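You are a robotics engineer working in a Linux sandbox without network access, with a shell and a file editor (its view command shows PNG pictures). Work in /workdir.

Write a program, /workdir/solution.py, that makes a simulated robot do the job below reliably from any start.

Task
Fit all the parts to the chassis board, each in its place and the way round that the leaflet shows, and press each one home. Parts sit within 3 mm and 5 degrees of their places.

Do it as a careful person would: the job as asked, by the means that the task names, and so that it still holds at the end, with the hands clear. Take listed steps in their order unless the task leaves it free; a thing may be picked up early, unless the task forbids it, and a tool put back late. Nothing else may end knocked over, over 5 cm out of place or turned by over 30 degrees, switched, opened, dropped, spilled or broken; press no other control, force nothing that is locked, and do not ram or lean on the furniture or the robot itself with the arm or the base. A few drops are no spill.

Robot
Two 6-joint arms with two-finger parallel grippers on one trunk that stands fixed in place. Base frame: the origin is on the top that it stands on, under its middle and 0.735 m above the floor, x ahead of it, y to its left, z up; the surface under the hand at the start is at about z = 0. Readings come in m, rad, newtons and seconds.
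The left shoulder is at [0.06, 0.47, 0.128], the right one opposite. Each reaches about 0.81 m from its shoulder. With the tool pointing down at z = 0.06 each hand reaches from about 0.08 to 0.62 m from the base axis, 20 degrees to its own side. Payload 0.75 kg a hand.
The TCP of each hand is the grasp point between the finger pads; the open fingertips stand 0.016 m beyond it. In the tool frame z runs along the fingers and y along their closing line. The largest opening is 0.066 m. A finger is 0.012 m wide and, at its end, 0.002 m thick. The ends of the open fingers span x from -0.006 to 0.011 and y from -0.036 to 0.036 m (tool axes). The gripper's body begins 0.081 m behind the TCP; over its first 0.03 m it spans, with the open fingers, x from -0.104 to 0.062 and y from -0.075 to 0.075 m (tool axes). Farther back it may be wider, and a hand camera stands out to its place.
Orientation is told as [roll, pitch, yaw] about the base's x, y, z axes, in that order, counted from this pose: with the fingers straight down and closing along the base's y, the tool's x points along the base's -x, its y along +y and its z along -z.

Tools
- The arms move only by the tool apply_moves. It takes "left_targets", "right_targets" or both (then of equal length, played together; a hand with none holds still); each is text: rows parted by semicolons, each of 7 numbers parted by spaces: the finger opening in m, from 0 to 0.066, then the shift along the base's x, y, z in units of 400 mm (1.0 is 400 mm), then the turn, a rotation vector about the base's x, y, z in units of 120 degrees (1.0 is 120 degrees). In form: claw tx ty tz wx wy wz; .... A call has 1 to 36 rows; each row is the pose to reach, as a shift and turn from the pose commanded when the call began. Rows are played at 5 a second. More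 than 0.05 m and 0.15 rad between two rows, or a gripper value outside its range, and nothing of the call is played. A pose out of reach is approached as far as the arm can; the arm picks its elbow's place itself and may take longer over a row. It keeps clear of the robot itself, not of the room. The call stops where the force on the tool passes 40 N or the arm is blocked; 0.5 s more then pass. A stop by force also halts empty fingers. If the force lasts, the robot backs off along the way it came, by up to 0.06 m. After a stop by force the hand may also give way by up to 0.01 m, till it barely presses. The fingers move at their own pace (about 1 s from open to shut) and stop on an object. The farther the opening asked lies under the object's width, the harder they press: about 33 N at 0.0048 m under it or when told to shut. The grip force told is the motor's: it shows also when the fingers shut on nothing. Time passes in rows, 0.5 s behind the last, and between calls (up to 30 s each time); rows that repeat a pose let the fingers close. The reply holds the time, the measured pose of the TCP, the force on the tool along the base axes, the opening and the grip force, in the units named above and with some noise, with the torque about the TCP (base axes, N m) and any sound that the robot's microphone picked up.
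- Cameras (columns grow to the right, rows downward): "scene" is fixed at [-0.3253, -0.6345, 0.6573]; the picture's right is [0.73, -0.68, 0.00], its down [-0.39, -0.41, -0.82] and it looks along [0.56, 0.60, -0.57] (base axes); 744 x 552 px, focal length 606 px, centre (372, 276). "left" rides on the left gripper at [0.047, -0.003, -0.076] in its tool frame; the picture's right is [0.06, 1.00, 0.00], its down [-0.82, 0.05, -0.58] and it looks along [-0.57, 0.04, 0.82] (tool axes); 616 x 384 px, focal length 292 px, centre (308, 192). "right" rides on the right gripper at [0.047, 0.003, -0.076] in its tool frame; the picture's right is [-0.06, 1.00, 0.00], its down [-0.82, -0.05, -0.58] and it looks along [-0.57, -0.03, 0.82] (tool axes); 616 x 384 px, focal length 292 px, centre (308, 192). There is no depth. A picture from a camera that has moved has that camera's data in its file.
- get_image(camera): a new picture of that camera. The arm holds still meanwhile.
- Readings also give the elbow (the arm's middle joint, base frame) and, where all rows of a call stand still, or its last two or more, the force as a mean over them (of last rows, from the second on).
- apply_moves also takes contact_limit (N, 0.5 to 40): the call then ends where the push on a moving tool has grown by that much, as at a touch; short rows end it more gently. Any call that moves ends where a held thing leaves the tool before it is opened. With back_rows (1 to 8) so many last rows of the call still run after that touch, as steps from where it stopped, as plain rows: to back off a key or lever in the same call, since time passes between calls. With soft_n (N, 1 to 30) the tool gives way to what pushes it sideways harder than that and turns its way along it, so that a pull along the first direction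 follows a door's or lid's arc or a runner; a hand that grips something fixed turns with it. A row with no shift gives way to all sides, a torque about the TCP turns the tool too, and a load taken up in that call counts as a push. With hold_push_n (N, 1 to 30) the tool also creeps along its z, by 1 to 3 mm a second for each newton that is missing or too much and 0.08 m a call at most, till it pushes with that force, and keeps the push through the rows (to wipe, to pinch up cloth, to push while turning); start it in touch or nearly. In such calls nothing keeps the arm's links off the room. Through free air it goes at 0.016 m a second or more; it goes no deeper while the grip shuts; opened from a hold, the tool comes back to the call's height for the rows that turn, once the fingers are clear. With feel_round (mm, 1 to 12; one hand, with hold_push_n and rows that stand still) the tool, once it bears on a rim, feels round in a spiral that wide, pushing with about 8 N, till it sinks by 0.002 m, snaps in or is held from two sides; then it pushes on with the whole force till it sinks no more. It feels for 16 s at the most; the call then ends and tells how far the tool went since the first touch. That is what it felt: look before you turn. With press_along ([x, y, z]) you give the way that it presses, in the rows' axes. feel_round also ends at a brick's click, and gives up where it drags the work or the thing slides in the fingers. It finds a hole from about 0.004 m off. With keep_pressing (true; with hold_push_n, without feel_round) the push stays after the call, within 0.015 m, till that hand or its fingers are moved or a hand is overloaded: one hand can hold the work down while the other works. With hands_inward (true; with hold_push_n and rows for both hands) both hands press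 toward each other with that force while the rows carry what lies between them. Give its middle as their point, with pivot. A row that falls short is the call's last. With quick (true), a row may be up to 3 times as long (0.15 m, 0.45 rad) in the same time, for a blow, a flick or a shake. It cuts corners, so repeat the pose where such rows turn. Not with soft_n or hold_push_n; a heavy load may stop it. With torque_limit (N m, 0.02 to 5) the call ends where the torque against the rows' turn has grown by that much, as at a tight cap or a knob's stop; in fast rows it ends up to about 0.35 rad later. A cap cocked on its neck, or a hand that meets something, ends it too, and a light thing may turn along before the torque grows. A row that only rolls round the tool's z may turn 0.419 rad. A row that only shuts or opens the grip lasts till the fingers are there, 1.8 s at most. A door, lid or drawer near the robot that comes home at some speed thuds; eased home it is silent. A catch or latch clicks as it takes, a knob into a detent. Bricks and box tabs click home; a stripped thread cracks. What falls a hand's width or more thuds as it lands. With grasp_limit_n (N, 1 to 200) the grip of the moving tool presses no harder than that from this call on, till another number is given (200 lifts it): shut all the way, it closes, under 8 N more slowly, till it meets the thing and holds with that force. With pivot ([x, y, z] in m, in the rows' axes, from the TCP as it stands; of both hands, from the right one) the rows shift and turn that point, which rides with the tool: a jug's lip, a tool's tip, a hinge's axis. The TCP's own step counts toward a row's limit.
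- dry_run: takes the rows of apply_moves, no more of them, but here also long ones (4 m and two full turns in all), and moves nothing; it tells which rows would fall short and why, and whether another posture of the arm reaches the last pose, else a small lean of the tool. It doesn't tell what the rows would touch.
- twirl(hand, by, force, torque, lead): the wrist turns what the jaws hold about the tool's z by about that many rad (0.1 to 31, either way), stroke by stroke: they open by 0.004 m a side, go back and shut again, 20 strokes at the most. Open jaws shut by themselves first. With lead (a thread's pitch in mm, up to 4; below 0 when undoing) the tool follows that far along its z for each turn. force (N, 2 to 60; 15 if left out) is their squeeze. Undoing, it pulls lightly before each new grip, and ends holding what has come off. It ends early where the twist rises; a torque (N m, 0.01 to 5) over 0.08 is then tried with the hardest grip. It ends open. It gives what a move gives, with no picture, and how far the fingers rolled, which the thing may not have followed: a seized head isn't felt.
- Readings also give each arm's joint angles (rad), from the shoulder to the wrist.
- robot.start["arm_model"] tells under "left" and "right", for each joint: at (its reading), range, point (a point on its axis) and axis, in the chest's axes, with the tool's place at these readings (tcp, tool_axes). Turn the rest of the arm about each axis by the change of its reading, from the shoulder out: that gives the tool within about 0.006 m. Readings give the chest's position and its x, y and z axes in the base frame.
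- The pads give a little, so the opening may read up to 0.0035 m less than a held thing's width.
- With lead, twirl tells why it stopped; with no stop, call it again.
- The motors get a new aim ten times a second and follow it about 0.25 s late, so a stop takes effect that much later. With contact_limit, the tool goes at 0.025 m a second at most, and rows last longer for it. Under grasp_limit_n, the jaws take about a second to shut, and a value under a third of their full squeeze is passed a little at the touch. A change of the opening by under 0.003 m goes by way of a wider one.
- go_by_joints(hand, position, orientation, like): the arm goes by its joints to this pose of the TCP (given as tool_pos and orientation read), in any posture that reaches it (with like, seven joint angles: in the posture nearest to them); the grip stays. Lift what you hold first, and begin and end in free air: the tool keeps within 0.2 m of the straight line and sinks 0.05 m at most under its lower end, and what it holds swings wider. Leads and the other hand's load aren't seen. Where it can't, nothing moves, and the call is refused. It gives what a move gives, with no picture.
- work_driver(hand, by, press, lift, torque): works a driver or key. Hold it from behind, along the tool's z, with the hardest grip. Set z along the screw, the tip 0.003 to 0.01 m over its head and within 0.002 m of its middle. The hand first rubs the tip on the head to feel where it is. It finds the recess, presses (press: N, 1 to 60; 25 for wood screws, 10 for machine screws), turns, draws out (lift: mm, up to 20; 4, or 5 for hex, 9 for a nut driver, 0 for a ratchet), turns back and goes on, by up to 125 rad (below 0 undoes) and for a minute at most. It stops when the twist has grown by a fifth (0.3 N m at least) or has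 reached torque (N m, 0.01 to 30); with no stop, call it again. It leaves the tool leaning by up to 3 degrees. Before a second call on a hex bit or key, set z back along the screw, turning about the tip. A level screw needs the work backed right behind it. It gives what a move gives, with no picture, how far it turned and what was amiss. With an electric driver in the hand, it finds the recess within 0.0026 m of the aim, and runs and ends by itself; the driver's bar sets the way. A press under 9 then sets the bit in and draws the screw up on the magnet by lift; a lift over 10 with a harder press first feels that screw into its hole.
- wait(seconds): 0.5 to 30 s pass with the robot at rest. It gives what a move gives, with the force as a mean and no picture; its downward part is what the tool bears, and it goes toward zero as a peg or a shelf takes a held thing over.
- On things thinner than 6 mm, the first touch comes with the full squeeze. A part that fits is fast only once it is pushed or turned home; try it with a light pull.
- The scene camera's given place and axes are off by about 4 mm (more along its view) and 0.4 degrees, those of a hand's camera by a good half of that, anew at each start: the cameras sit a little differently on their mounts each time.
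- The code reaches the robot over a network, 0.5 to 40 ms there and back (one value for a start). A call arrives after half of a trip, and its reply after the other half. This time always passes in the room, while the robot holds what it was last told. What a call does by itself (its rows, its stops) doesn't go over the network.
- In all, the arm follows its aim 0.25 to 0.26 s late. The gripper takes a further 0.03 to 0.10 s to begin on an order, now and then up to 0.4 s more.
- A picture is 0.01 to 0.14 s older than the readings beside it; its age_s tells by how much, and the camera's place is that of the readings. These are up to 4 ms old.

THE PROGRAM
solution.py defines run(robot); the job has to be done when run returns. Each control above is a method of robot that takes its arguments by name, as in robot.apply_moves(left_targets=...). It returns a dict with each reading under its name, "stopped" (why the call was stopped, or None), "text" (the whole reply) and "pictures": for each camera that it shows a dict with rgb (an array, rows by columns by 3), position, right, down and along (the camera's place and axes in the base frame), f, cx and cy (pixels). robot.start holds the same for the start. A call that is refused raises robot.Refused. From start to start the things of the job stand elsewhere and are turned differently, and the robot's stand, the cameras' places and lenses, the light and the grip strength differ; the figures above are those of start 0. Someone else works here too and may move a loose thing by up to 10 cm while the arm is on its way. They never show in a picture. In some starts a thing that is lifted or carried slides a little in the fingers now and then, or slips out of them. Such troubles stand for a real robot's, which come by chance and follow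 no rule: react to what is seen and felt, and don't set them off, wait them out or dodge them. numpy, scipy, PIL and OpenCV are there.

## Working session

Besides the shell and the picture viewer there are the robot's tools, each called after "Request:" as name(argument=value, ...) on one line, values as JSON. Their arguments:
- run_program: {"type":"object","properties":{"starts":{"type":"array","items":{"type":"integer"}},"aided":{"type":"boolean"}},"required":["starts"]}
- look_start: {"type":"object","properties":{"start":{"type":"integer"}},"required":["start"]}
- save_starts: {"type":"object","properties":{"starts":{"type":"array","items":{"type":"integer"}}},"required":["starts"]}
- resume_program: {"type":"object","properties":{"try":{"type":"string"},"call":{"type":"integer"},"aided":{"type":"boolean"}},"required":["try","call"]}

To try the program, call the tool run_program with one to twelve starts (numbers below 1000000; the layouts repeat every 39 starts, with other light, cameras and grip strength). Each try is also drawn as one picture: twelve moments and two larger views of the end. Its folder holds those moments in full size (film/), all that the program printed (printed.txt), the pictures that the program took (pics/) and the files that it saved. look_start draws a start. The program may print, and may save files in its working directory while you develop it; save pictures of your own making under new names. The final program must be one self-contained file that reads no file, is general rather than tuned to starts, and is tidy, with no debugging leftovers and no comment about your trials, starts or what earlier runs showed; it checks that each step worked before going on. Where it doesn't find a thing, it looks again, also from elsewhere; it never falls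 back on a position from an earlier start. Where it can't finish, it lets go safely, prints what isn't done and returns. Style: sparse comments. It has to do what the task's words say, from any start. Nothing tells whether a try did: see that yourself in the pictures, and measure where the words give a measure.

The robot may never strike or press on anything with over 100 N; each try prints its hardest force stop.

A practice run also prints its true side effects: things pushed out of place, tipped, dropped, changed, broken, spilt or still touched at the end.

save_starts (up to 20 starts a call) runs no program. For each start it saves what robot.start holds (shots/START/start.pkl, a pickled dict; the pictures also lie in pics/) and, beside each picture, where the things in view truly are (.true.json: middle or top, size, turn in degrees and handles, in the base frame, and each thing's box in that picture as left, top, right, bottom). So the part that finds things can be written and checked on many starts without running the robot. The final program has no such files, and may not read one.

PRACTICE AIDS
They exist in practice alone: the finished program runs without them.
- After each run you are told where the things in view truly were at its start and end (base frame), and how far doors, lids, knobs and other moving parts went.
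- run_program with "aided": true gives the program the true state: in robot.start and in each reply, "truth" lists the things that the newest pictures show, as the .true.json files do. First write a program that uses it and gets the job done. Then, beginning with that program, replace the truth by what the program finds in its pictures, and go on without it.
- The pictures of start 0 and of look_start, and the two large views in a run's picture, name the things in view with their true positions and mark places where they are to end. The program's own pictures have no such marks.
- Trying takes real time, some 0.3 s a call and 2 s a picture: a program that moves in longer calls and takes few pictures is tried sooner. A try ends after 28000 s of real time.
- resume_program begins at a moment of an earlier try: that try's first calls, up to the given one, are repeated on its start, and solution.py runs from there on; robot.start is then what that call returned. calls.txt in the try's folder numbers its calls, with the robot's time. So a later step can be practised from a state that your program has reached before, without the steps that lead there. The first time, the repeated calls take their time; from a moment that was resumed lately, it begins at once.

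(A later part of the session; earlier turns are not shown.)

```bash
cd /workdir && cat src/27_room.py src/30_views.py src/35_search.py src/40_furniture.py
```

```text
def finger(side):
    """Cross sections along the tool's z; y counts from the pad."""
    cuts = ((16, -3.5, 7, 0, 2), (-2, -8.5, 12, 0, 10), (-30, -18, 18, 3.5, 22), (-48, -24, 27, 5.5, 26), (-70, -20, 20, 6, 28))
    rings = [[(x, side * y, z) for x in (x0, x1) for y in (y0, y1)] for z, x0, x1, y0, y1 in cuts]
    return Model([Solid('robot', a + b) for a, b in zip(rings, rings[1:])], 2.5 * MM)


FINGERS = {side: finger(side) for side in (-1, 1)}
PALM = Model([box('robot', (-22, 20), 77, (-100, -70)), box('robot', (-38, 31), 32, (-100, -84)),
              box('robot', (-38, 22), 25, (-200, -100)), box('robot', (-112, -38), 24, (-144, -88))], 8 * MM)
CAMERA_BODY = Model([box('robot', (31, 60), 14, (-94, -71))], 4 * MM)
LINKS = [Model([box('robot', (-65, 35), 45, (-30, 335))], 12 * MM), Model([box('robot', 32, 42, (-30, 330))], 12 * MM)]
FIXTURES = [(Model([cylinder('robot', 2, (60, y), 102, (0, 75)), cylinder('robot', 2, (60, y), 76, (75, 150))]), pose())
            for y in (-470, 470)] + [(Model([cylinder('robot', 2, (0, 0), 58, (0, 700))]), pose())]
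OCTAGON = turn(2, np.arange(0.5, 8) * np.pi / 4)[:, :2, 0]
BASE_PLATES = [(Model([Solid('robot', [(*corner, z) for corner in 110 * OCTAGON + (60, y) for z in (0, 20)])]), pose())
               for y in (-470, 470)]
BACK = (Model([box('unknown', (-400, -20), 1000, (-50, 900))]), pose())
TABLE = Model([box('wood', 650, (-420, 380), (-20, 0))])
BEYOND_TABLE = [Model([box('unknown', x, y, (-50, 900))])
                for x, y in (((-1000, -665), (-150, 700)), ((665, 1000), (-150, 700)), (1000, (375, 700)))]
POCKET_DEPTH = 0.007
POCKETS = ((-350, 92, 12, 4), (-210, 92, 4, 23), (-350, 10, 17, 7.5), (-280, 10, 17, 2), (-210, 10, 7, 2),
           (-280, -72, 14, 2), (-210, -72, 13, 2), (280, 92, 10, 2), (350, 92, 15, 2), (280, 10, 7, 2),
           (350, 10, 7, 2), (210, -72, 25, 7.5), (280, -72, 13, 2), (350, -72, 8.5, 2),
           (-280, 92, 23, 3.5), (-350, -72, 23, 3.5), (210, 92, 23, 3.5), (210, 10, 23, 3.5))
MAT = Model([*[box('pocket', (x - a, x + a), (y - b, y + b), (24, 24.1)) for x, y, a, b in POCKETS],
             box('mat', 400, 150, (11.8, 12)), box('ply', 400, 150, (0, 11.8)),
             box('foam', (-386, -174), (-110, 130), (12, 24)), box('foam', (174, 386), (-110, 130), (12, 24))], 6 * MM)
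BARE_MAT = Model([solid for solid in MAT.solids if MATERIALS[solid.material] in ('mat', 'ply')], 6 * MM)
FOAM_PADS = [Model([solid for solid in MAT.solids if solid not in BARE_MAT.solids and side * solid.corners[0, 0] > 0], 5 * MM)
             for side in (-1, 1)]
LEAFLET = Model([Solid('paper', [(x, y, z) for x in (-205, 205) for y, z in ((0, 0), (153.5, 266), (200, 0))])], 6 * MM)
SOCKETS = ((-100, 74, 24, 4.7), (-36, 74, 24, 4.7), (28, 74, 24, 4.7), (92, 74, 24, 4.7), (104, 8, 6, 24),
           (48, -30, 26, 8.2), (84, -72, 18, 8.2), (-62, -74, 13.2, 5.2))
CHASSIS = Model([box('pcb', (-137, 129), 100, (-1.6, 0)),
                 box('rail', (-147, -137), 105, (-27, 4), 1), box('rail', (129, 139), 105, (-27, 4), 1),
                 box('rail', (-137, 129), (-103, -96), (-27, -9), 1), box('rail', (-137, 129), (96, 103), (-27, -9), 1),
                 *[box('black', (x - a, x + a), (y - b, y + b), (0, 6)) for x, y, a, b in SOCKETS]], 4 * MM)


def printed_marks(part):
    (x0, y0, _), (x1, y1, _) = at(part.seat, part.low) / MM - 1.3, at(part.seat, part.high) / MM + 1.3
    marks = [box('silk', (x - 0.5, x + 0.5), (y0, y1), (0, 0.05)) for x in (x0, x1)]
    marks += [box('silk', (x0, x1), (y - 0.5, y + 0.5), (0, 0.05)) for y in (y0, y1)]
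    for solid in part.solids:
        if MATERIALS[solid.material] == 'pin':
            centre = at(part.seat, solid.corners.mean(0))[:2] / MM
            marks += [cylinder('silk', 2, centre, 2.7, (0, 0.05)), cylinder('hole', 2, centre, 1.3, (0.05, 0.1))]
    return marks


PRINT = Model([CHASSIS.solids[0], *[mark for part in PARTS for mark in printed_marks(part)]], 3 * MM)
OUTLINE = Model([box('silk', (-137, 129), 100, (-0.1, 0)),
                 *[box('hole', (x - a, x + a), (y - b, y + b), (3, 3.1)) for x, y, a, b in SOCKETS]], 5 * MM)
BOARD_HEIGHT = 0.039


# ---------------------------------------------------------------- pictures

WIDTH, HEIGHT, FOCAL = 616, 384, 291.5
LENS = np.array([[FOCAL, 0, (WIDTH - 1) / 2], [0, FOCAL, (HEIGHT - 1) / 2], [0, 0, 1]])
CAST = np.float32([0.6, 0.14, 0.08])
HALF_RAYS = np.stack(np.meshgrid(np.arange(0.5, WIDTH, 2), np.arange(0.5, HEIGHT, 2), 1), -1)[:, :, 0] @ np.linalg.inv(LENS).T


def pixels(points):
    return points[..., :2] / np.maximum(points[..., 2:], 1e-4) * FOCAL + LENS[:2, 2]


def pixel_motion(points):
    """Derivative of the pixels by the points, in the camera's frame."""
    J = np.zeros(points.shape[:-1] + (2, 3))
    J[..., 0, 0] = J[..., 1, 1] = 1
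    J[..., 2] = -points[..., :2] / points[..., 2:]
    return J * FOCAL / points[..., 2:, None]


def sample(image, uv, method=cv2.INTER_LINEAR):
    if not uv.size:
        return np.zeros(uv.shape[:-1] + image.shape[2:], image.dtype)
    grid = np.clip(uv, -1000, 5000).astype(np.float32).reshape(len(uv), -1, 2)
    return cv2.remap(image, grid, None, method, borderMode=cv2.BORDER_REPLICATE).reshape(uv.shape[:-1] + image.shape[2:])


def draw(camera, things, depth, material):
    for model, T in things:
        M = inv(camera) @ T
        for solid in model.solids:
            corners = apply(M, solid.corners)
            uv = pixels(corners) / 2
            (x0, y0), (x1, y1) = np.clip([uv.min(0), uv.max(0) + 2], 0, [WIDTH / 2, HEIGHT / 2]).astype(int)
            if x1 > x0 and y1 > y0 and corners[:, 2].max() > 0:
                window = np.s_[y0:y1, x0:x1]
                t = solid.hit(inv(M)[:3, 3], HALF_RAYS[window].reshape(-1, 3) @ M[:3, :3]).reshape(y1 - y0, -1)
                nearer = (t < depth[window]) & (t > 0)
                depth[window][nearer], material[window][nearer] = t[nearer], solid.material


class View:
    """A picture with the depth and the material that the known things have in it."""

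    def __init__(self, rgb, camera, things, slack=0.3 * MM):
        self.rgb, self.camera, self.slack = rgb.astype(np.float32), camera, slack
        self.depth = np.full(HALF_RAYS.shape[:2], 9, np.float32)
        self.material = np.zeros(HALF_RAYS.shape[:2], np.uint8)
        draw(camera, things, self.depth, self.material)
        hiding = self.depth - np.float32(0.005) * (self.material == MATERIALS.index('robot'))
        self.nearest = cv2.erode(hiding, np.ones((3, 3)), borderValue=0)

    @cached_property
    def tints(self):
        tints = tint(cv2.GaussianBlur(self.rgb, (0, 0), 0.7))
        known = np.isin(self.material, [MATERIALS.index(m) for m in ('wood', 'mat', 'foam')]) & (self.depth < 0.5)
        if known.sum() > 1500:
            tints -= np.median(tints[::2, ::2][known] - TINT_TABLE[self.material[known], :3], 0).clip(-CAST, CAST)
        return tints

    @cached_property
    def background(self):
        """How well the known things explain each pixel."""
        total = 0.3 * likelihood(self.tints, 0) + 0.02
        for material in np.unique(self.material):
            near = cv2.resize(cv2.dilate(np.uint8(self.material == material), np.ones((3, 3))), (WIDTH, HEIGHT)) > 0
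            usual = likelihood(self.tints[near], material)
            if MATERIALS[material] in ('wood', 'mat', 'foam', 'pcb') and near.sum() > 12000:
                cast = np.median(self.tints[near][::7], 0) - TINT_TABLE[material, :3]
                usual = np.maximum(usual, likelihood(self.tints[near] - cast, material))
            total[near] += usual
        return total

    @cached_property
    def oddness(self):
        """From 0 to 1, how sure it is that a pixel shows something other than the known things."""
        chance = 0.3 * likelihood(self.tints, 0) + 0.02
        rims = cv2.morphologyEx(self.material, cv2.MORPH_GRADIENT, np.ones((5, 5)))
        rims, board = (np.kron(mask, np.ones((2, 2), bool)) for mask in (rims > 0, self.material == MATERIALS.index('pcb')))
        ruffle = cv2.morphologyEx(self.tints[..., 0], cv2.MORPH_GRADIENT, np.ones((3, 3))) * ~(rims | board)
        known = self.background + board * likelihood(self.tints, MATERIALS.index('silk'))
        odd = np.maximum(chance / known, np.clip(ruffle / 0.15 - 1, 0, 1))
        return cv2.morphologyEx(cv2.medianBlur(np.float32(odd), 3), cv2.MORPH_CLOSE, np.ones((9, 9)))

    def seen_from(self, frame):
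        view = copy.copy(self)
        view.camera = inv(frame) @ self.camera
        return view

    def nudged(self, offset):
        view = copy.copy(self)
        view.camera = self.camera @ shift(offset)
        return view

    def sees(self, points, tolerance=4 * MM):
        free = sample(self.nearest, pixels(points) / 2 - 0.25, cv2.INTER_NEAREST)
        return (points[..., 2] > 0.03) & (points[..., 2] * 0.98 < free + tolerance)

    def find_edges(self, model, T, reach):
        """Searches across each edge of the model for the likeliest edge of the picture."""
        M = inv(self.camera) @ T
        point, along, distinct, owner = model.visible_edges(inv(M)[:3, 3])
        seen = self.sees(apply(M, point))
        point, along, distinct, owner = point[seen], along[seen], distinct[seen], owner[seen]
        local = apply(M, point)
        motion = pixel_motion(local) @ M[:3, :3]
        tangent = (motion @ along[..., None])[..., 0]
        length, tangent = norm(tangent), unit(tangent)
        normal = tangent[:, ::-1] * (1, -1)
        steps = np.arange(-2 * reach - 1.5, 2 * reach + 1.6, 0.5)
        line = pixels(local)[:, None] + steps[:, None] * normal[:, None]
        profile = sum(sample(self.rgb, line + k * tangent[:, None], cv2.INTER_CUBIC) for k in (-1.5, -0.5, 0.5, 1.5)) / 4
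        change = profile[:, 3:] - profile[:, :-3]
        slope = norm(change) * (change.sum(-1) * model.sheen[owner, None] >= 0)
        contrast = slope / (norm(profile[:, 3:] + profile[:, :-3]) / 2 + 40)
        before, peak, after = slope[:, :-2], slope[:, 1:-1], slope[:, 2:]
        offset = steps[1:-4] + 0.75 + 0.25 * (after - before) / np.maximum(2 * peak - before - after, 1e-6)
        strength = (contrast ** 2 / (contrast ** 2 + 0.1 ** 2))[:, 1:-1] * ((peak >= before) & (peak > after))
        best = np.arange(len(point)), (strength * np.exp(-0.5 * (offset / reach) ** 2)).argmax(1)
        pull = (normal[:, None] @ motion)[:, 0]
        return point, pull, np.clip(offset[best], -99, 99), strength[best], length * distinct, owner


def spread(length, angle):
    return (length,) * 3 + (angle,) * 3


def refine(model, T, views, reaches=(4, 3, 2, 1.5, 1, 1), doubt=spread(0.01, 0.3)):
    return fit_edges(model, T, views, reaches, doubt)[0]


def fit_edges(model, T, views, reaches, doubt):
    """Moves the model onto the pictures' edges; the cameras shift by their slack. Pose, covariance and shifts."""
    start, shifts = T, np.zeros((len(views), 3))
    prior = 1 / np.r_[doubt, np.outer([view.slack for view in views], (1, 1, 2.5)).ravel()] ** 2
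    for reach in reaches:
        rows, errors, weights = [], [], []
        for k, view in enumerate(views):
            point, pull, offset, strength, length, _ = view.nudged(shifts[k]).find_edges(model, T, reach)
            J = np.zeros((len(point), len(prior)))
            J[:, :3], J[:, 3:6] = pull, np.cross(point - model.centre, pull)
            J[:, 6 + 3 * k:9 + 3 * k] = -pull @ T[:3, :3].T @ view.camera[:3, :3]
            rows.append(J)
            errors.append(offset)
            weights.append(strength * length / reach ** 2)
        J, error, weight = map(np.concatenate, (rows, errors, weights))
        drift = np.r_[log6(about(-model.centre, inv(start) @ T)), shifts.ravel()]
        step = 0 * drift
        for scale in (1, 0.6, 0.4):
            w = weight / (1 + ((error - J @ step) / (scale * reach)) ** 2)
            step = np.linalg.solve(J.T * w @ J + np.diag(prior), J.T * w @ error - prior * drift)
        T, shifts = T @ about(model.centre, exp6(step[:6])), shifts + step[6:].reshape(-1, 3)
    return T, np.linalg.inv(J.T * w @ J + np.diag(prior))[:6, :6], shifts


def edge_support(model, T, views):
    """The share of the model's edges that the pictures show, and their length in pixels."""
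    offset, strength, length = map(np.concatenate, zip(*[v.find_edges(model, T, 1.5)[2:5] for v in views]))
    return length @ ((strength > 0.15) & (abs(offset) < 1.3)) / (length.sum() + 1), length.sum()


# ---------------------------------------------------------------- the pose of a part

SIGHT_LINES = sphere_points(240)
ATTITUDES = facing(sphere_points(100)[:, None], np.arange(16) * np.pi / 8).reshape(-1, 3, 3)
QUARTER_TURNS = Rotation.create_group('O').as_matrix()
EDGE_NORMALS = np.float32([(np.cos(a), np.sin(a)) for a in np.arange(8) * np.pi / 8])
HALF_TURN = pose(turn(2, np.pi))


def spread_evenly(weights, count):
    """Indices drawn by weight, in an order in which every beginning is a fair sample too."""
    total = np.cumsum(weights)
    return np.searchsorted(total, (np.arange(0.5, count) * 0.618034 % 1) * total[-1])


@lru_cache(None)
def templates(part):
    rows = []
    for line in SIGHT_LINES:
        point, along, distinct, _ = part.visible_edges(part.centre + 0.16 * line)
        face, area, material = part.visible_faces(part.centre + 0.16 * line)
        length = norm(np.cross(along, line)) * distinct
        e, f = spread_evenly(length, 96), spread_evenly(area, 48)
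        rows.append((np.r_[point[e], face[f]] - part.centre, unit(along[e]), length.sum(), area.sum(), material[f]))
    *shapes, material = map(np.array, zip(*rows))
    used, channel = np.unique(material, return_inverse=True)
    return *map(np.float32, shapes), used, channel.reshape(material.shape)


def colour_vote(tints, background, material):
    own = likelihood(tints, material) + 0.05 * likelihood(tints, 0) + 0.6 * background * (material in SHINY)
    return np.log(own / background + 1e-9).clip(-3, 3) / 3


def merit(part, edges, faces):
    return edges / part.radius + 5 * faces / part.radius ** 2


class Crop:
    """Tables that tell, round one place in a view, how each edge or face point fits and where it is drawn."""
    SIZE, BLURS = 96, (7, 3.5, 1.7)

    def __init__(self, view, part, centre, radius):
        n, self.part, self.eye = self.SIZE, part, view.camera[:3, 3]
        self.axes = facing(unit(centre - self.eye), 0.0)
        self.focal = n / 2 * norm(centre - self.eye) / radius
        line = (np.arange(n) + 0.5 - n / 2) / self.focal
        rays = np.stack(np.meshgrid(line, line, 1), -1)[:, :, 0] @ self.axes.T @ view.camera[:3, :3]
        uv = pixels(rays)
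        self.free = sample(view.nearest, uv / 2 - 0.25, cv2.INTER_NEAREST) / rays[..., 2].clip(0.1) + 8 * MM
        clear = self.free > norm(centre - self.eye) - radius
        colours = [colour_vote(sample(view.tints, uv), sample(view.background, uv), m) * clear
                   for m in templates(part)[4]]
        rgb = cv2.GaussianBlur(sample(view.rgb, uv), (0, 0), 0.7)
        gx, gy = np.gradient(rgb, axis=(1, 0)) / (norm(rgb) + 40)[..., None]
        across = np.array([norm(c * gx + s * gy) for c, s in EDGE_NORMALS])
        near = cv2.GaussianBlur(cv2.dilate(np.max(colours, 0), np.ones((5, 5))), (0, 0), 1.5)
        edges = across ** 2 / (across ** 2 + 0.05 ** 2) * (across / (across.max(0) + 1e-9)) ** 6 * clear
        edges *= np.clip(0.8 + 0.6 * near, 0, 1)
        self.votes = np.float32([*(edges - 0.25), *colours]).ravel()
        self.pulls = []
        for blur in self.BLURS:
            soft = np.array([cv2.GaussianBlur(a, (0, 0), blur) for a in (*edges, *np.clip(colours, 0, 1))])
            pull = np.stack(np.gradient(np.log(soft + 0.01), axis=(2, 1)), -1) * blur ** 2
            normal = unit(pull)
            normal[:8] = EDGE_NORMALS[:, None, None]
            top = soft[8:].max((1, 2), keepdims=True) + 0.01
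            weight = np.r_[soft[:8] / (soft[:8] + 0.6 / blur), top * (1 - soft[8:] / top) ** 2 * soft[8:] / (soft[8:] + 0.01)]
            table = np.concatenate([normal, dot(pull, normal)[..., None], weight[..., None]], -1)
            self.pulls.append(np.float32(table).reshape(-1, 4))

    def look_up(self, R, centre, count, level):
        points, along, length, area, _, channel = templates(self.part)
        k = ((self.eye - centre)[:, None] @ R @ SIGHT_LINES.T)[:, 0].argmax(1)
        to_crop = np.float32(R.transpose(0, 2, 1) @ self.axes)
        arms = points[:, np.r_[:count, 96:96 + count // 2]][k] @ to_crop
        local = arms + np.float32((centre - self.eye) @ self.axes)[:, None]
        tangent = along[k, :count] @ to_crop
        bins = np.rint(np.arctan2(tangent[..., 0], -tangent[..., 1]) * (8 / np.pi)).astype(int) % 8
        scale = np.float32(self.focal) / local[..., 2]
        x, y = [(local[..., i] * scale + self.SIZE / 2).astype(int).clip(0, self.SIZE - 1) for i in (0, 1)]
        seen = local[..., 2] < self.free[y, x]
        index = (np.c_[bins, 8 + channel[k, :count // 2]] * self.SIZE + y) * self.SIZE + x
        votes = self.votes[index] * seen
        nx, ny, error, weight = np.moveaxis(self.pulls[level].take(index, 0), -1, 0)
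        ax, ay, az = np.moveaxis(arms, -1, 0)
        J = np.stack([nx, ny, -(nx * ax + ny * ay) / local[..., 2], -az * ny, az * nx, ax * ny - ay * nx], 1)
        weighted, spin = J * (weight * seen)[:, None], np.kron(np.eye(2), self.axes)
        score = merit(self.part, votes[:, :count].mean(1) * length[k], votes[:, count:].mean(1) * area[k])
        return score, spin @ (weighted @ J.transpose(0, 2, 1)) @ spin.T, spin @ (weighted @ (error / scale)[..., None])


def evidence(part, T, view):
    """How well the view bears the pose out, and the most that it could."""
    point, _, offset, strength, length, _ = view.find_edges(part, T, 1.5)
    M = inv(view.camera) @ T
    length = length * apply(M, point)[:, 2] / FOCAL
    face, area, material = part.visible_faces(inv(M)[:3, 3])
    local = apply(M, face)
    area = area * view.sees(local)
    tints, background = sample(view.tints, pixels(local)), sample(view.background, pixels(local))
    faces = sum(area[material == m] @ colour_vote(tints, background, m)[material == m] for m in np.unique(material))
    edges = length @ (strength * np.exp(-0.5 * (offset / 1.2) ** 2) - 0.25)
    return np.array([merit(part, edges, faces), merit(part, 0.75 * length.sum(), area.sum())])


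def pose_gap(part, A, B):
    twins = (B, B @ HALF_TURN) if part.symmetric else (B,)
    turned = np.min([angle_between(A, twin) for twin in twins], 0)
    return norm(at(A, part.centre) - at(B, part.centre)) / part.radius + turned


def distinct_poses(part, poses, scores, count, gap):
    chosen, scores = [], np.array(scores, float)
    while len(chosen) < count and scores.max() > -np.inf:
        chosen.append(scores.argmax())
        scores[pose_gap(part, poses, poses[chosen[-1]]) < gap] = -np.inf
    return chosen


def descend(part, crops, poses, levels, count):
    R, centre = poses[:, :3, :3], at(poses, part.centre)
    damping = np.diag([1, 1, 1] + [0.2 * part.radius ** 2] * 3) * 0.01 * count
    for level in levels:
        _, H, g = map(sum, zip(*[crop.look_up(R, centre, count, level) for crop in crops]))
        step = 1.4 * np.linalg.solve(H + damping, g)[..., 0]
        R, centre = rotation(step[:, 3:]) @ R, centre + step[:, :3]
    return pose(R, centre - R @ part.centre), sum(crop.look_up(R, centre, count, 0)[0] for crop in crops)


def rough_poses(part, views, centre, doubt, count=8):
    crops = [Crop(view, part, centre, part.radius + doubt) for view in views]
    attitudes = ATTITUDES[np.arange(len(ATTITUDES)) % 16 < (8 if part.symmetric else 16)]
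    poses, scores = descend(part, crops, pose(attitudes, centre - attitudes @ part.centre), (0, 0, 1, 1), 24)
    poses, scores = descend(part, crops, poses[distinct_poses(part, poses, scores, 160, 0.2)], (1, 1, 2, 2), 48)
    best = poses[distinct_poses(part, poses, scores, 30, 0.25)]
    spins = np.r_[about(part.body_centre, pose(QUARTER_TURNS)), pose(turn(2, np.arange(0.4, 6, 0.4)))]
    poses = np.r_[best, (best[:3, None] @ spins).reshape(-1, 4, 4)]
    poses, scores = descend(part, crops, poses, (1, 2, 2, 2), 96)
    chosen = distinct_poses(part, poses, scores, count, 0.3)
    return poses[chosen], scores[chosen] / len(views)


def assess(part, T, views, reaches):
    """Refines a pose; returns it with the evidence for it and the most that there could be."""
    T, _, shifts = fit_edges(part, T, views, reaches, spread(0.01, 0.3))
    return T, *np.mean([evidence(part, T, view.nudged(offset)) for view, offset in zip(views, shifts)], 0)


@lru_cache(None)
def lookalikes(part):
    """Turns that leave the bulk of the part in place."""
    spins = pose(turn(2, np.arange(6) * np.pi / 3))
    turns = about(part.body_centre, np.r_[pose(QUARTER_TURNS), spins, spins @ pose(turn(0, np.pi))])
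    misfit = np.array([np.percentile(part.distance(apply(T, part.faces[0])), 80) for T in turns])
    return np.array([turns[k] for k in distinct_poses(part, turns, -misfit, 99, 0.6) if misfit[k] < 1.5 * MM])


def recognise(part, views, centre, doubt, hints=(), favour=lambda T: 0):
    """The part's likeliest pose, the share of the evidence that it has and its lead over other poses."""
    fits, scores, tried = [], [], []
    starts, reaches = (*rough_poses(part, views, centre, doubt, 5)[0], *hints), (3, 2, 1.5, 1)
    for _ in range(3):
        for start in starts:
            fits.append(assess(part, start, views, reaches))
            scores.append(fits[-1][1] + favour(fits[-1][0]))
        best, *rivals = distinct_poses(part, np.array([fit[0] for fit in fits]), scores, 2, 0.5)
        T, found, most = fits[best]
        if any(pose_gap(part, T, old) < 0.05 for old in tried):
            break
        tried.append(T)
        starts, reaches = T @ lookalikes(part), (2, 1.5, 1)
    return T, found / (most + 0.1), scores[best] - max([scores[k] for k in rivals], default=0)


# ---------------------------------------------------------------- chassis, mat and leaflet

CELL = 4 * MM
FLOOR = np.stack(np.meshgrid(np.arange(0, 0.7, CELL), np.arange(-0.7, 0.7, CELL), 0, indexing='ij'), -1)[:, :, 0]
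ON_TABLE = (0.01, 0.01, 1e-5, 1e-5, 1e-5, 0.05)


def around(point, radius):
    return norm((FLOOR - point)[..., :2]) < radius


def looks_like(view, name):
    rivals = sum(likelihood(view.tints, MATERIALS.index(m)) for m in ('unknown', 'wood', 'mat'))
    return cv2.medianBlur(np.uint8(likelihood(view.tints, MATERIALS.index(name)) > rivals), 5)


def from_above(view, image, height):
    points = apply(inv(view.camera), FLOOR + height * UP)
    return sample(np.float32(image), pixels(points)) * view.sees(points)


def match_plan(plan, model, values, yaws, height, region=True):
    """The pose within the region at which the model's footprint best covers the plan."""
    n = int(model.radius / CELL) + 3
    found = []
    for yaw in yaws:
        stamp = np.zeros((2 * n + 1, 2 * n + 1), np.float32)
        for solid in model.solids:
            corners = np.int32(np.rint((solid.corners @ turn(2, yaw).T)[:, 1::-1] / CELL)) + n
            cv2.fillConvexPoly(stamp, cv2.convexHull(corners), values.get(MATERIALS[solid.material], 0))
        fit = np.where(region, cv2.filter2D(plan, -1, stamp, borderType=cv2.BORDER_CONSTANT), -np.inf)
        found.append((fit.max(), pose(turn(2, yaw), FLOOR.reshape(-1, 3)[fit.argmax()] + height * UP)))
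    return max(found, key=lambda pair: pair[0])[1]


def find_chassis(view, guess=None):
    """The chassis as this one picture shows it, with the covariance, or None."""
    mask = looks_like(view, 'pcb')
    plain = copy.copy(view)
    plain.rgb = cv2.GaussianBlur(np.float32(np.dstack([mask] * 3)) * 150 + 50, (0, 0), 1)
    if guess is None:
        guess = match_plan(from_above(view, 2.0 * mask - 1, BOARD_HEIGHT), OUTLINE, {'silk': 1, 'hole': -2},
                           np.arange(0, 2 * np.pi, 0.1), BOARD_HEIGHT)
    for start, lift in itertools.product((guess, guess @ about(OUTLINE.centre, HALF_TURN)), (0, 0.02, -0.02)):
        T = refine(OUTLINE, shift(lift * UP) @ start, [plain], (30, 20, 14, 10, 7, 5, 4), spread(0.02, 0.07))
        T, covariance, _ = fit_edges(PRINT, T, [view], (5, 4, 3, 2, 1.5, 1.5), spread(0.02, 0.07))
        share, length = edge_support(PRINT, T, [view])
        if share > 0.6 and length > 1200:
            return T, covariance
    return None


def find_mat(views, chassis):
    """The mat is known by its two pink foam pads, which have the chassis between them."""
    plan = 0
    for view in views:
        brightness, red, green = np.moveaxis(view.tints, -1, 0)
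        pink = cv2.medianBlur(np.uint8((brightness > 4.1) & (abs(red - 0.33) < 0.3) & (green < -0.13)), 5)
        plan = plan + from_above(view, 2.0 * pink - 1, MAT.high[2])
    yaws = np.arange(-0.3, 0.31, 0.02) - np.pi / 2
    T = match_plan(np.sign(plan), MAT, {'foam': 1}, yaws, 0, around(chassis[:3, 3], 0.15))
    return refine(MAT, T, views, (8, 5, 3, 2, 1.5), ON_TABLE)


def find_leaflet(mat, views):
    fits = [refine(LEAFLET, mat @ shift((0, y, 0)), views, (8, 6, 4, 3, 2, 1.5), ON_TABLE) for y in (0.155, 0.165, 0.175)]
    return max(fits, key=lambda T: np.prod(edge_support(LEAFLET, T, views)))
```

```bash
cd /workdir && cat src/50_arm.py src/55_grips.py
```

```text
# ---------------------------------------------------------------- an arm

OPEN, EMPTY = 0.066, 0.0003
ERROR_SPREAD = np.r_[[0.015] * 3, [0.04] * 3, [0.003] * 3, [0.008] * 3, 0.0012, 0.0012, 0.004, [0.003] * 3]
FRICTION = np.array([4.7, 11.7, 8.8, 2.5, 2.3, 6.4]) / 1000
LEAD = np.array([-FRICTION, FRICTION])
STIFFNESS = np.array([90, 215, 240, 50, 95, 15])
SOFTNESS = np.array([0, 2.45, 2.65, 9.5, 6, 5]) / 1000


def camera_pose(picture):
    u, _, v = np.linalg.svd(np.array([picture['right'], picture['down'], picture['along']]).T)
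    return pose(u @ v, picture['position'])


def adjoint(T):
    R = T[:3, :3]
    return np.block([[R, np.cross(T[:3, 3], R.T).T], [0 * R, R]])


def fingers(tool, opening):
    return [(model, tool @ shift((0, side * opening / 2, 0))) for side, model in FINGERS.items()]


def hand(tool, opening):
    return fingers(tool, opening) + [(PALM, tool), (CAMERA_BODY, tool)]


@lru_cache(None)
def hand_points(spacing):
    """Points on the shut hand, densest at the fingertips, and the way each goes as it opens."""
    clouds = [(PALM.cloud(max(0.018, 2 * spacing)), 0), (CAMERA_BODY.cloud(2 * spacing), 0)]
    for side, model in FINGERS.items():
        for scale, low, high in ((0.6, -0.008, 1), (1, -0.04, -0.008), (1.6, -1, -0.04)):
            points = model.cloud(scale * spacing)
            clouds.append((points[(points[:, 2] > low) & (points[:, 2] <= high)], side))
    return np.concatenate([c for c, _ in clouds]), np.concatenate([0 * c + (0, side / 2, 0) for c, side in clouds])


def hand_cloud(opening, spacing=0.012):
    points, ways = hand_points(spacing)
    return points + np.minimum(opening, OPEN)[..., None, None] * ways


class Arm:
    """Joint angles are those that the motors read; poses are true ones once the errors are known."""

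    def __init__(self, name, start):
        self.name, self.side = name, 1 if name == 'left' else -1
        self.shoulder = shift((0.06, 0.47 * self.side, 0.128))
        self.errors, self.squint, self.snags = np.zeros(18), pose(), []
        self.read(start)
        self.mount_reading = inv(self.reading) @ camera_pose(start['pictures'][name])
        self.command = pose(DOWN, self.reading[:3, 3] + 0.0085 * UP)
        self.command_known, self.lead, self.slide_seen = False, LEAD, False
        self.opening, self.part, self.grip, self.trail = OPEN, None, None, self.q[None]

    def read(self, reply):
        roll, pitch, yaw = reply[self.name + '_orientation']
        self.reading = pose(turn(2, yaw) @ turn(1, pitch) @ turn(0, roll) @ DOWN, reply[self.name + '_tool_pos'])
        self.q = solve_joints(inv(self.shoulder) @ self.reading)
        self.angles = list(reply[self.name + '_joint angles'])
        self.width, self.force = reply[self.name + '_width'], np.array(reply[self.name + '_ft_force'])

    def joints_of_picture(self, picture):
        return solve_joints(inv(self.shoulder) @ camera_pose(picture) @ inv(self.mount_reading))

    @property
    def base(self):
        return self.shoulder @ exp6(self.errors[6:12])

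    @property
    def mount(self):
        return self.mount_reading @ exp6(self.errors[12:])

    @property
    def tool(self):
        return self.tool_at(self.q)

    @property
    def commanded_joints(self):
        return solve_joints(inv(self.shoulder) @ self.command)

    def tool_at(self, q):
        return self.base @ chain(q + self.errors[:6])[2]

    def joints_for(self, tool):
        return solve_joints(inv(self.base) @ tool) - self.errors[:6]

    def joints_to_look(self, eyes, directions, rolls):
        """What is looked at comes a little above the picture's middle, clear of the fingers."""
        return self.joints_for(pose(facing(directions, rolls) @ turn(0, -0.25), eyes) @ inv(self.mount))

    def command_for(self, q, heading):
        """The joint command that leaves the arm at q, against its weight and its joints' friction."""
        return q - SOFTNESS * gravity_torque(q) + (self.lead * [1 - heading, 1 + heading]).mean(0)

    def strain(self, force, point):
        """How far the joints' commands must lie ahead of them to push with this force at this point."""
        axes, points, tool = chain(self.q + self.errors[:6])
        return np.cross(axes, at(tool, point) - points) @ force / STIFFNESS

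    def links(self, q):
        axes, points, _ = chain(q + self.errors[:6])
        poses = []
        for a, b in ((points[..., 0, :], points[..., 2, :]), (points[..., 2, :], points[..., 4, :])):
            y, z = axes[..., 1, :], unit(b - a)
            poses.append(self.base @ pose(np.stack([np.cross(y, z), y, z], -1), a))
        return list(zip(LINKS, poses))

    def load(self):
        return [(self.part, self.tool @ self.grip)] if self.part else []

    def body(self):
        return hand(self.tool, self.width) + self.links(self.q)

    def leeway(self, q):
        """How much nearer to the robot's body the controller lets the hand come; it counts the fingers as wide open."""
        return clearance(apply(self.shoulder @ chain(q)[2], hand_cloud(OPEN)), FIXTURES) - 0.012

    def room(self, q, things):
        """Clearance of hand, load and forearm in each of the postures."""
        cloud = hand_cloud(max(self.width, self.opening))
        if self.part:
            cloud = np.r_[cloud, apply(self.grip, self.part.cloud(0.008))]
        points = apply(self.tool_at(q), cloud)
        (upper, upper_pose), (fore, fore_pose) = self.links(q)
        own = clearance(apply(inv(upper_pose), points), [(upper, pose())])
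        snags = [0.1 * norm((q - snag) * (1, 1, 1, 0.5, 0.5, 0.2)) for snag in self.snags]
        points = np.concatenate([points, apply(fore_pose, fore.cloud(0.04))], -2)
        return np.min([own, *snags, self.leeway(q) + 0.015, clearance(points, things)], 0)

    def route(self, goal, things, margin=0.02):
        """Postures from here to the goal with free straight ways between them, or None."""
        ends = np.array([self.q, goal])
        tools, tight = self.tool_at(ends), self.room(ends, things) - 0.002

        def free(postures):
            away = abs(postures[:, None] - ends).max(-1)
            return self.room(postures, things) >= np.minimum(margin, (tight + 0.04 * away).min(-1))

        def open_between(a, b):
            return free(np.linspace(a, b, int(abs(a - b) @ (25, 25, 25, 12, 12, 7)) + 3)).all()

        if open_between(*ends):
            self.trail = np.r_[self.trail, ends][-12:]
            return ends
        rng = np.random.default_rng(0)
        lifts = [shift(d * UP) @ tools @ shift(-b * UP) for d in (0, 0.04, 0.1, 0.16) for b in (0, 0.04, 0.1) if d or b]
        strays = ends + rng.normal(size=(200, 2, 6)) * rng.uniform(0.03, 0.2, (200, 2, 1)) * (1, 1, 1, 2, 2, 3)
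        strays = np.concatenate([q[free(q)][:20] for q in np.swapaxes(strays, 0, 1)])
        near = np.r_[self.joints_for(np.concatenate(lifts)), strays, self.trail]
        mixed = self.q + (goal - self.q) * rng.uniform(-0.3, 1.3, (150, 6)).clip(0, 1) + rng.normal(0, 0.25, (150, 6))
        nodes = np.r_[near, mixed - rng.random((150, 1)) * (0, 0.7, 0, 0, 0, 0)]
        nodes = np.r_[ends, nodes[(joint_room(nodes) > 0) & free(nodes)]]
        cost = norm((nodes[:, None] - nodes) * (1, 1, 1, 0.5, 0.5, 0.3)) + 0.1
        cost[0, 1], checked = np.inf, set()
        for _ in range(300):
            before, path = dijkstra(cost, indices=0, return_predecessors=True)[1], [1]
            while path[0] > 0:
                path.insert(0, before[path[0]])
            if path[0] < 0:
                break
            for i, j in zip(path, path[1:]):
                if (i, j) not in checked and not open_between(nodes[i], nodes[j]):
                    cost[i, j] = np.inf
                    cost[:, j] += 0.1
                    cost[i] += 0.1
                    break
                checked.add((i, j))
            else:
                self.trail = np.r_[self.trail, nodes[path]][-12:]
                return nodes[path]
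        return None


def calibrate(arms, sightings, chassis):
    """Fits the arms' errors and the chassis' place to sightings: (arm, q, chassis in camera, covariance)."""
    for rounds in range(8):
        A = np.diag(np.r_[ERROR_SPREAD, ERROR_SPREAD, 1, 1, 1] ** -2.0)
        b = -A @ np.r_[arms[0].errors, arms[1].errors, 0, 0, 0]
        for arm, q, seen, covariance in sightings:
            k, to_board = 18 * arms.index(arm), inv(chassis @ shift(PRINT.centre))
            axes, points, _ = chain(q + arm.errors[:6])
            camera = arm.tool_at(q) @ arm.mount
            J = np.zeros((6, 39))
            J[:, k:k + 6] = adjoint(to_board @ arm.base) @ np.c_[np.cross(points, axes), axes].T
            J[:, k + 6:k + 18] = np.c_[adjoint(to_board @ arm.base), adjoint(to_board @ camera)]
            J[:, 36:] = -adjoint(to_board @ chassis)[:, (0, 1, 5)]
            error = -log6(about(-PRINT.centre, inv(chassis) @ camera @ seen))
            jitter = adjoint(to_board @ camera) * np.repeat([0.00015, 0.0006], 3)
            W = np.linalg.inv(covariance + jitter @ jitter.T)
            W /= 1 + (rounds > 1) * (error @ W @ error) / 20
            A, b = A + J.T @ W @ J, b + J.T @ W @ error
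        step = np.linalg.solve(A, b)
        arms[0].errors, arms[1].errors = arms[0].errors + step[:18], arms[1].errors + step[18:36]
        chassis = chassis @ pose(turn(2, step[38]), (*step[36:38], 0))
    return chassis


# ---------------------------------------------------------------- ways to hold a part

PAD = np.array([1.75, 0, 11]) * MM
CLOSING_FRAMES = [*turn(2, np.arange(12) * np.pi / 12), turn(0, np.pi / 2)]
APPROACHES = turn(1, np.arange(24) * np.pi / 12)
PIN_SPREAD = list(itertools.product((-0.3 * MM, 0.3 * MM), repeat=2))
HAND_FLIP = about(PAD, HALF_TURN)
PASSING = 2.5
SPARES = ((0.014, 0), (0.006, 1.5))


class Grips:
    """Poses of a part in the tool's frame, each with the width held and a cost."""

    def __init__(self, poses, widths, costs):
        self.poses, self.widths, self.costs = np.array(poses), np.array(widths), np.array(costs, float)

    def __getitem__(self, k):
        return Grips(self.poses[k], self.widths[k], self.costs[k])

    def __len__(self):
        return len(self.costs)

    def apart(self, grip):
        return norm(at(inv(self.poses), PAD) - at(inv(grip), PAD)) / 0.004 + angle_between(self.poses, grip) / 0.3

    def cost_like(self, grip):
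        """The cost of a measured grip, judged by the known ones near it."""
        return (self.costs + np.maximum(self.apart(grip) - 1, 0) ** 2).min()

    def shunning(self, failed):
        nearness = [np.exp(-(self.apart(flip @ grip) / 2.5) ** 2) for grip in failed for flip in (pose(), HAND_FLIP)]
        return Grips(self.poses, self.widths, self.costs + 1.5 * sum(nearness))

    def varied(self, costs, count):
        """Indices of cheap grips that differ from each other."""
        tools, costs, chosen = inv(self.poses), np.array(costs), []
        pads = at(tools, PAD)
        while len(chosen) < count and costs.min(initial=np.inf) < np.inf:
            k = costs.argmin()
            chosen.append(k)
            costs += 1.5 * np.exp(-(angle_between(tools, tools[k]) / 0.4) ** 2 - (norm(pads - pads[k]) / 0.008) ** 2)
            costs[k] = np.inf
        return np.array(chosen, int)


def reliefs(part, axes):
    """How far the part stands out toward each finger, in mm on a grid of 1 mm, and where both sides are level."""
    line = np.arange(-int(part.radius / MM) - 3, int(part.radius / MM) + 4) * MM
    grid = part.body_centre + line[:, None, None] * axes[:, 2] + line[:, None] * axes[:, 0]
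    maps = []
    for out in (axes[:, 1], -axes[:, 1]):
        depth = np.min([solid.hit(grid.reshape(-1, 3) + 0.1 * out + axes @ (x, 0, z), -out) for solid in part.solids
                        for x, z in (PIN_SPREAD if MATERIALS[solid.material] == 'pin' else [(0, 0)])], 0)
        relief = np.float32(100 - np.minimum(depth, 0.2) / MM).reshape(len(line), -1)
        maps.append(cv2.morphologyEx(relief, cv2.MORPH_CLOSE, np.ones((5, 5))))
    return grid, np.array(maps), (np.hypot(*np.gradient(maps, axis=(1, 2))) < 0.2).all(0) & (maps[0] > -99)


def pad_contact(maps, level):
    """For each place of the pads, where they come to rest and how much of them bears."""
    z, x = np.mgrid[-50:51, -50:51]
    finger = (z <= 6) & (abs(x) <= 8 - 0.28 * z)
    rest = np.array([np.max([cv2.dilate(relief, np.uint8(finger & (z > back))) - recess
                             for back, recess in ((-18, 0), (-35, 1), (-50, 3))], 0) for relief in maps])
    share, weights = 0, {-4: 0.1, -2: 0.25, 0: 0.3, 2: 0.25, 4: 0.1}
    for i, j in itertools.product(weights, weights):
        share += weights[i] * weights[j] * (np.roll(np.where(level, maps, -999), (i, j), (1, 2)) > rest - 0.6).all(0)
    return rest, cv2.blur(share, (3, 3))


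@lru_cache(None)
def grips_of(part):
    frames = [frame for frame in CLOSING_FRAMES if reliefs(part, frame)[2].sum() > 20]
    rows = []
    for frame, approach in itertools.product(frames, APPROACHES):
        axes = frame @ approach
        grid, maps, level = reliefs(part, axes)
        rest, share = pad_contact(maps, level)
        good = (share > 0.33) & (rest.sum(0) < 56)
        centres = grid[good] + (rest[0] - rest[1])[good, None] / 2 * MM * axes[:, 1]
        widths, away = rest.sum(0)[good] * MM, norm(grid[good] - part.body_centre)
        snags = sum(cv2.dilate(side, np.ones((size, size))) > side + 2 for side in rest for size in (3, 5, 7))[good]
        costs = 0.2 / share[good] ** 2 + (away / 0.025) ** 2 + 60 * np.maximum(widths - 0.042, 0) + 0.25 * snags
        spacing = max(2.1, np.sqrt(good.sum() * len(frames) / 60)) * MM
        while costs.min(initial=np.inf) < np.inf:
            k = costs.argmin()
            grip = shift(PAD) @ inv(pose(axes, centres[k]))
            rows += [(G, widths[k], costs[k]) for G in (grip, HAND_FLIP @ grip)]
            costs[norm(centres - centres[k]) < spacing] = np.inf
    return Grips(*zip(*rows))


def pin_grips(part):
    """Makeshift grips between the part's top and the tip of a pin."""
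    centres = [(*solid.corners.mean(0)[:2], part.centre[2]) for solid in part.solids if MATERIALS[solid.material] == 'pin']
    return [(flip @ shift(PAD) @ inv(pose(CLOSING_FRAMES[-1] @ approach, centre)), (part.high - part.low)[2] - MM, 5)
            for centre in centres for approach in APPROACHES for flip in (pose(), HAND_FLIP)]


def hand_gaps(tools, openings, things, spacing=0.005):
    """The room that the hand has in each pose, beyond a margin that grows from its fingertips back."""
    margins = 0.06 * (0.016 - hand_points(spacing)[0][:, 2])
    return np.concatenate([[]] + [
        clearance(apply(tools[k:k + 200], hand_cloud(openings[k:k + 200], spacing)), things, 0.02, margins)
        for k in range(0, len(tools), 200)])


def tightness(gaps):
    return np.where(gaps > 0.2 * MM, (np.maximum(2.5 - gaps / MM, 0) / 1.3) ** 2, np.inf)


def reach_cost(arm, tools):
    ways = (tools, tools @ shift(-0.035 * UP), shift(0.035 * UP) @ tools)
    room = np.min([joint_room(arm.joints_for(T)) for T in ways], 0)
    return np.where(room > 0.04, 5 * np.maximum(0.25 - room, 0), np.inf)


def placed_costs(arm, grips, T, costs, spare, things, margin=0.02):
    """Adds to the costs what it takes to have each grip on the part at T, with the fingers open by spare."""
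    tools = T @ inv(grips.poses)
    costs = costs + reach_cost(arm, tools)
    k = np.flatnonzero(costs < np.inf)
    k = k[hand_gaps(tools[k], grips.widths[k] + spare, things, 0.02) > 0]
    for batch in np.array_split(k, len(k) // 200 + 1)[:len(k)]:
        leeway = np.min([arm.leeway(arm.joints_for(tools[batch] @ shift(-back * UP))) for back in (0, 0.03)], 0)
        costs[batch] += np.where(leeway > 0, 200 * np.maximum(0.005 - leeway, 0), np.inf)
    k = k[np.argsort(costs[k])[:500]]
    result = np.full(len(grips), np.inf)
    if len(k):
        q = arm.joints_for(tools[k])
        (upper, upper_pose), (fore, fore_pose) = arm.links(q)
        bulk = np.concatenate([apply(tools[k] @ shift(-back * UP), PALM.cloud(0.024)) for back in (0, 0.035)], 1)
        room = np.min([clearance(apply(fore_pose, fore.cloud(0.04)), things), clearance(bulk, FIXTURES),
                       clearance(apply(inv(upper_pose), bulk), [(upper, pose())])], 0)
        costs[k] += 200 * np.maximum(0.02 - room, 0)
        k = k[room > margin]
        result[k] = costs[k] + tightness(hand_gaps(tools[k], grips.widths[k] + spare, things))
    return result


def pick_costs(arm, grips, T, spare, things, margin=0.02):
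    upward = grips.poses[:, :3, :3] @ T[2, :3]
    costs = grips.costs + 1.5 * (1 + upward[:, 2]) + 3 * upward[:, 1] ** 2
    return placed_costs(arm, grips, T, np.where(upward[:, 2] < 0, costs, np.inf), spare, things, margin)


def seat_costs(arm, part, grips, seat, things):
    """Pressing is safest with an upright hand that holds the part low, over its middle and across its pins."""
    pads, upward = at(inv(grips.poses), PAD), grips.poses[:, :3, 2]
    costs = (1.5 * grips.costs + 9 * (1 + upward[:, 2]) + (norm(pads[:, :2]) / (0.25 * part.radius)) ** 2
             + (pads[:, 2] / 0.04) ** 2 + 0.7 * abs(grips.poses[:, 1, 0]) * part.pinned)
    fingertips = pads[:, 2] - abs(upward) @ (0.0053, 0.002, 0.005) - abs(upward[:, 1]) * grips.widths / 2
    costs += tightness(fingertips - 0.5 * MM)
    return placed_costs(arm, grips, seat, np.where(upward[:, 2] < -0.4, costs, np.inf), 0.004, things)


def passing_costs(givers, takers, limits):
    """For each pair of grips, what it costs to have both on the part at once; dearer ones than limits are left out."""
    costs = np.full((len(givers), len(takers)), np.inf)
    for row, grip, width, limit in zip(costs, givers.poses, givers.widths, limits + 0 * costs.clip(0, 1)):
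        tools, giver = grip @ inv(takers.poses), hand(pose(), width + 0.005)
        least = PASSING + 2 * np.maximum(tools[:, 2, 2] + 0.3, 0)
        k = np.flatnonzero((tools[:, 2, 2] < 0.3) & (least < limit))
        k = k[hand_gaps(tools[k], takers.widths[k] + 0.008, giver, 0.02) > 0]
        side_by_side = tools[k, 1, 1] ** 2
        row[k] = least[k] + tightness(hand_gaps(tools[k], takers.widths[k] + 0.008, giver) - 0.002 * side_by_side)
    return costs


class Plan:
    """Weighs the ways in which a part can go from hand to hand and into its seat."""

    def __init__(self, arms, part, chassis, things, failed=()):
        self.arms, self.part, self.things, self.failed = arms, part, things, failed
        self.grips = grips_of(part).shunning(failed)
        self.seats = [chassis @ part.seat @ twin for twin in (pose(), HALF_TURN)[:1 + part.symmetric]]
        self.final = {arm: self.seating(arm, self.grips).min(0) for arm in arms}

    def seating(self, arm, grips):
        return np.array([seat_costs(arm, self.part, grips, seat, self.things) for seat in self.seats])

    def onward(self, arm, held, spent, limit):
        """The cheapest way under limit from one of the held grips: cost, which one, and the taker's grip."""
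        best = limit, None, None
        other = self.arms[arm is self.arms[0]]
        takers = self.grips.varied(self.final[other], 70)
        ahead = self.final[other][takers]
        for passes in (1, 2):
            if passes == 2:
                last = self.grips.varied(self.final[arm], 30)
                slack = best[0] - spent.min(initial=np.inf) - PASSING - self.final[arm][last]
                takers = self.grips.varied(self.grips.costs, 250 if (slack > PASSING).any() else 0)
                ahead = self.grips.costs[takers, None]
                ahead = ahead + passing_costs(self.grips[last], self.grips[takers], (slack - ahead).T).T + self.final[arm][last]
                ahead = ahead.min(1, initial=np.inf)
            known = spent[:, None] + ahead
            total = known + passing_costs(held, self.grips[takers], best[0] - known)
            if total.min(initial=np.inf) < best[0]:
                i, j = np.unravel_index(total.argmin(), total.shape)
                best = total[i, j], i, takers[j]
        return best

    def pick(self, T, across=(0, 0, 0)):
        """The cheapest way to take the part from T: arm, grip, width and the fingers' spare opening; or None."""
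        best, options = (40, None, None, None), []
        slant = 10 * (self.grips.poses[:, 1, :3] @ T[:3, :3].T @ across) ** 2
        for arm in self.arms:
            costs = np.array([pick_costs(arm, self.grips, T, spare, self.things) + extra for spare, extra in SPARES])
            options.append((arm, costs.min(0) + slant, costs.argmin(0)))
        for arm, costs, spares in options:
            k = (costs + self.final[arm]).argmin()
            if costs[k] + self.final[arm][k] < best[0]:
                best = costs[k] + self.final[arm][k], arm, k, SPARES[spares[k]][0]
        for arm, costs, spares in sorted(options, key=lambda option: option[1].min()):
            first = self.grips.varied(costs, 50)
            cost, i, _ = self.onward(arm, self.grips[first], costs[first], best[0])
            if i is not None:
                best = cost, arm, first[i], SPARES[spares[first[i]]][0]
        _, arm, k, spare = best
        dbg('pick', arm and arm.name, best[0], 'pad', arm and at(inv(self.grips.poses[k]), PAD) / MM, 'spare', spare and spare / MM)
        return arm and (arm, self.grips.poses[k], self.grips.widths[k], spare)

    def pick_askew(self, T, rng):
        """Like pick, for a cramped place: the fingers come askew and turn the part as they shut."""
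        square = Grips(*zip(*zip(self.grips.poses, self.grips.widths, self.grips.costs), *3 * pin_grips(self.part)))
        square = square[rng.choice(np.flatnonzero(square.poses[:, 2, :3] @ T[2, :3] < -0.2), 20000)]
        turns = rng.uniform(-1, 1, (len(square), 3)) * (0.3, 0.15, 0.8)
        poses = about(PAD, pose(rotation(turns))) @ square.poses
        corners = self.part.corners[ConvexHull(self.part.corners).vertices]
        spans = 2 * abs(poses[:, 1, :3] @ corners.T + poses[:, 1, 3:]).max(1)
        askew = Grips(poses, spans, np.where(spans < OPEN - 0.006, square.costs + turns ** 2 @ (25, 0, 8), np.inf))
        askew = askew.shunning(self.failed)
        costs = np.array([pick_costs(arm, askew, T, 0.006, self.things, 0.008) for arm in self.arms])
        i, k = np.unravel_index(costs.argmin(), costs.shape)
        dbg('askew', i, costs[i, k], turns[k], spans[k] / MM, square.widths[k] / MM, (T @ inv(poses[k]))[:3, 2])
        if costs[i, k] == np.inf:
            return None
        excess = spans[k] - square.widths[k]
        return self.arms[i], poses[k], square.widths[k], excess + 0.006, excess + 0.003
```

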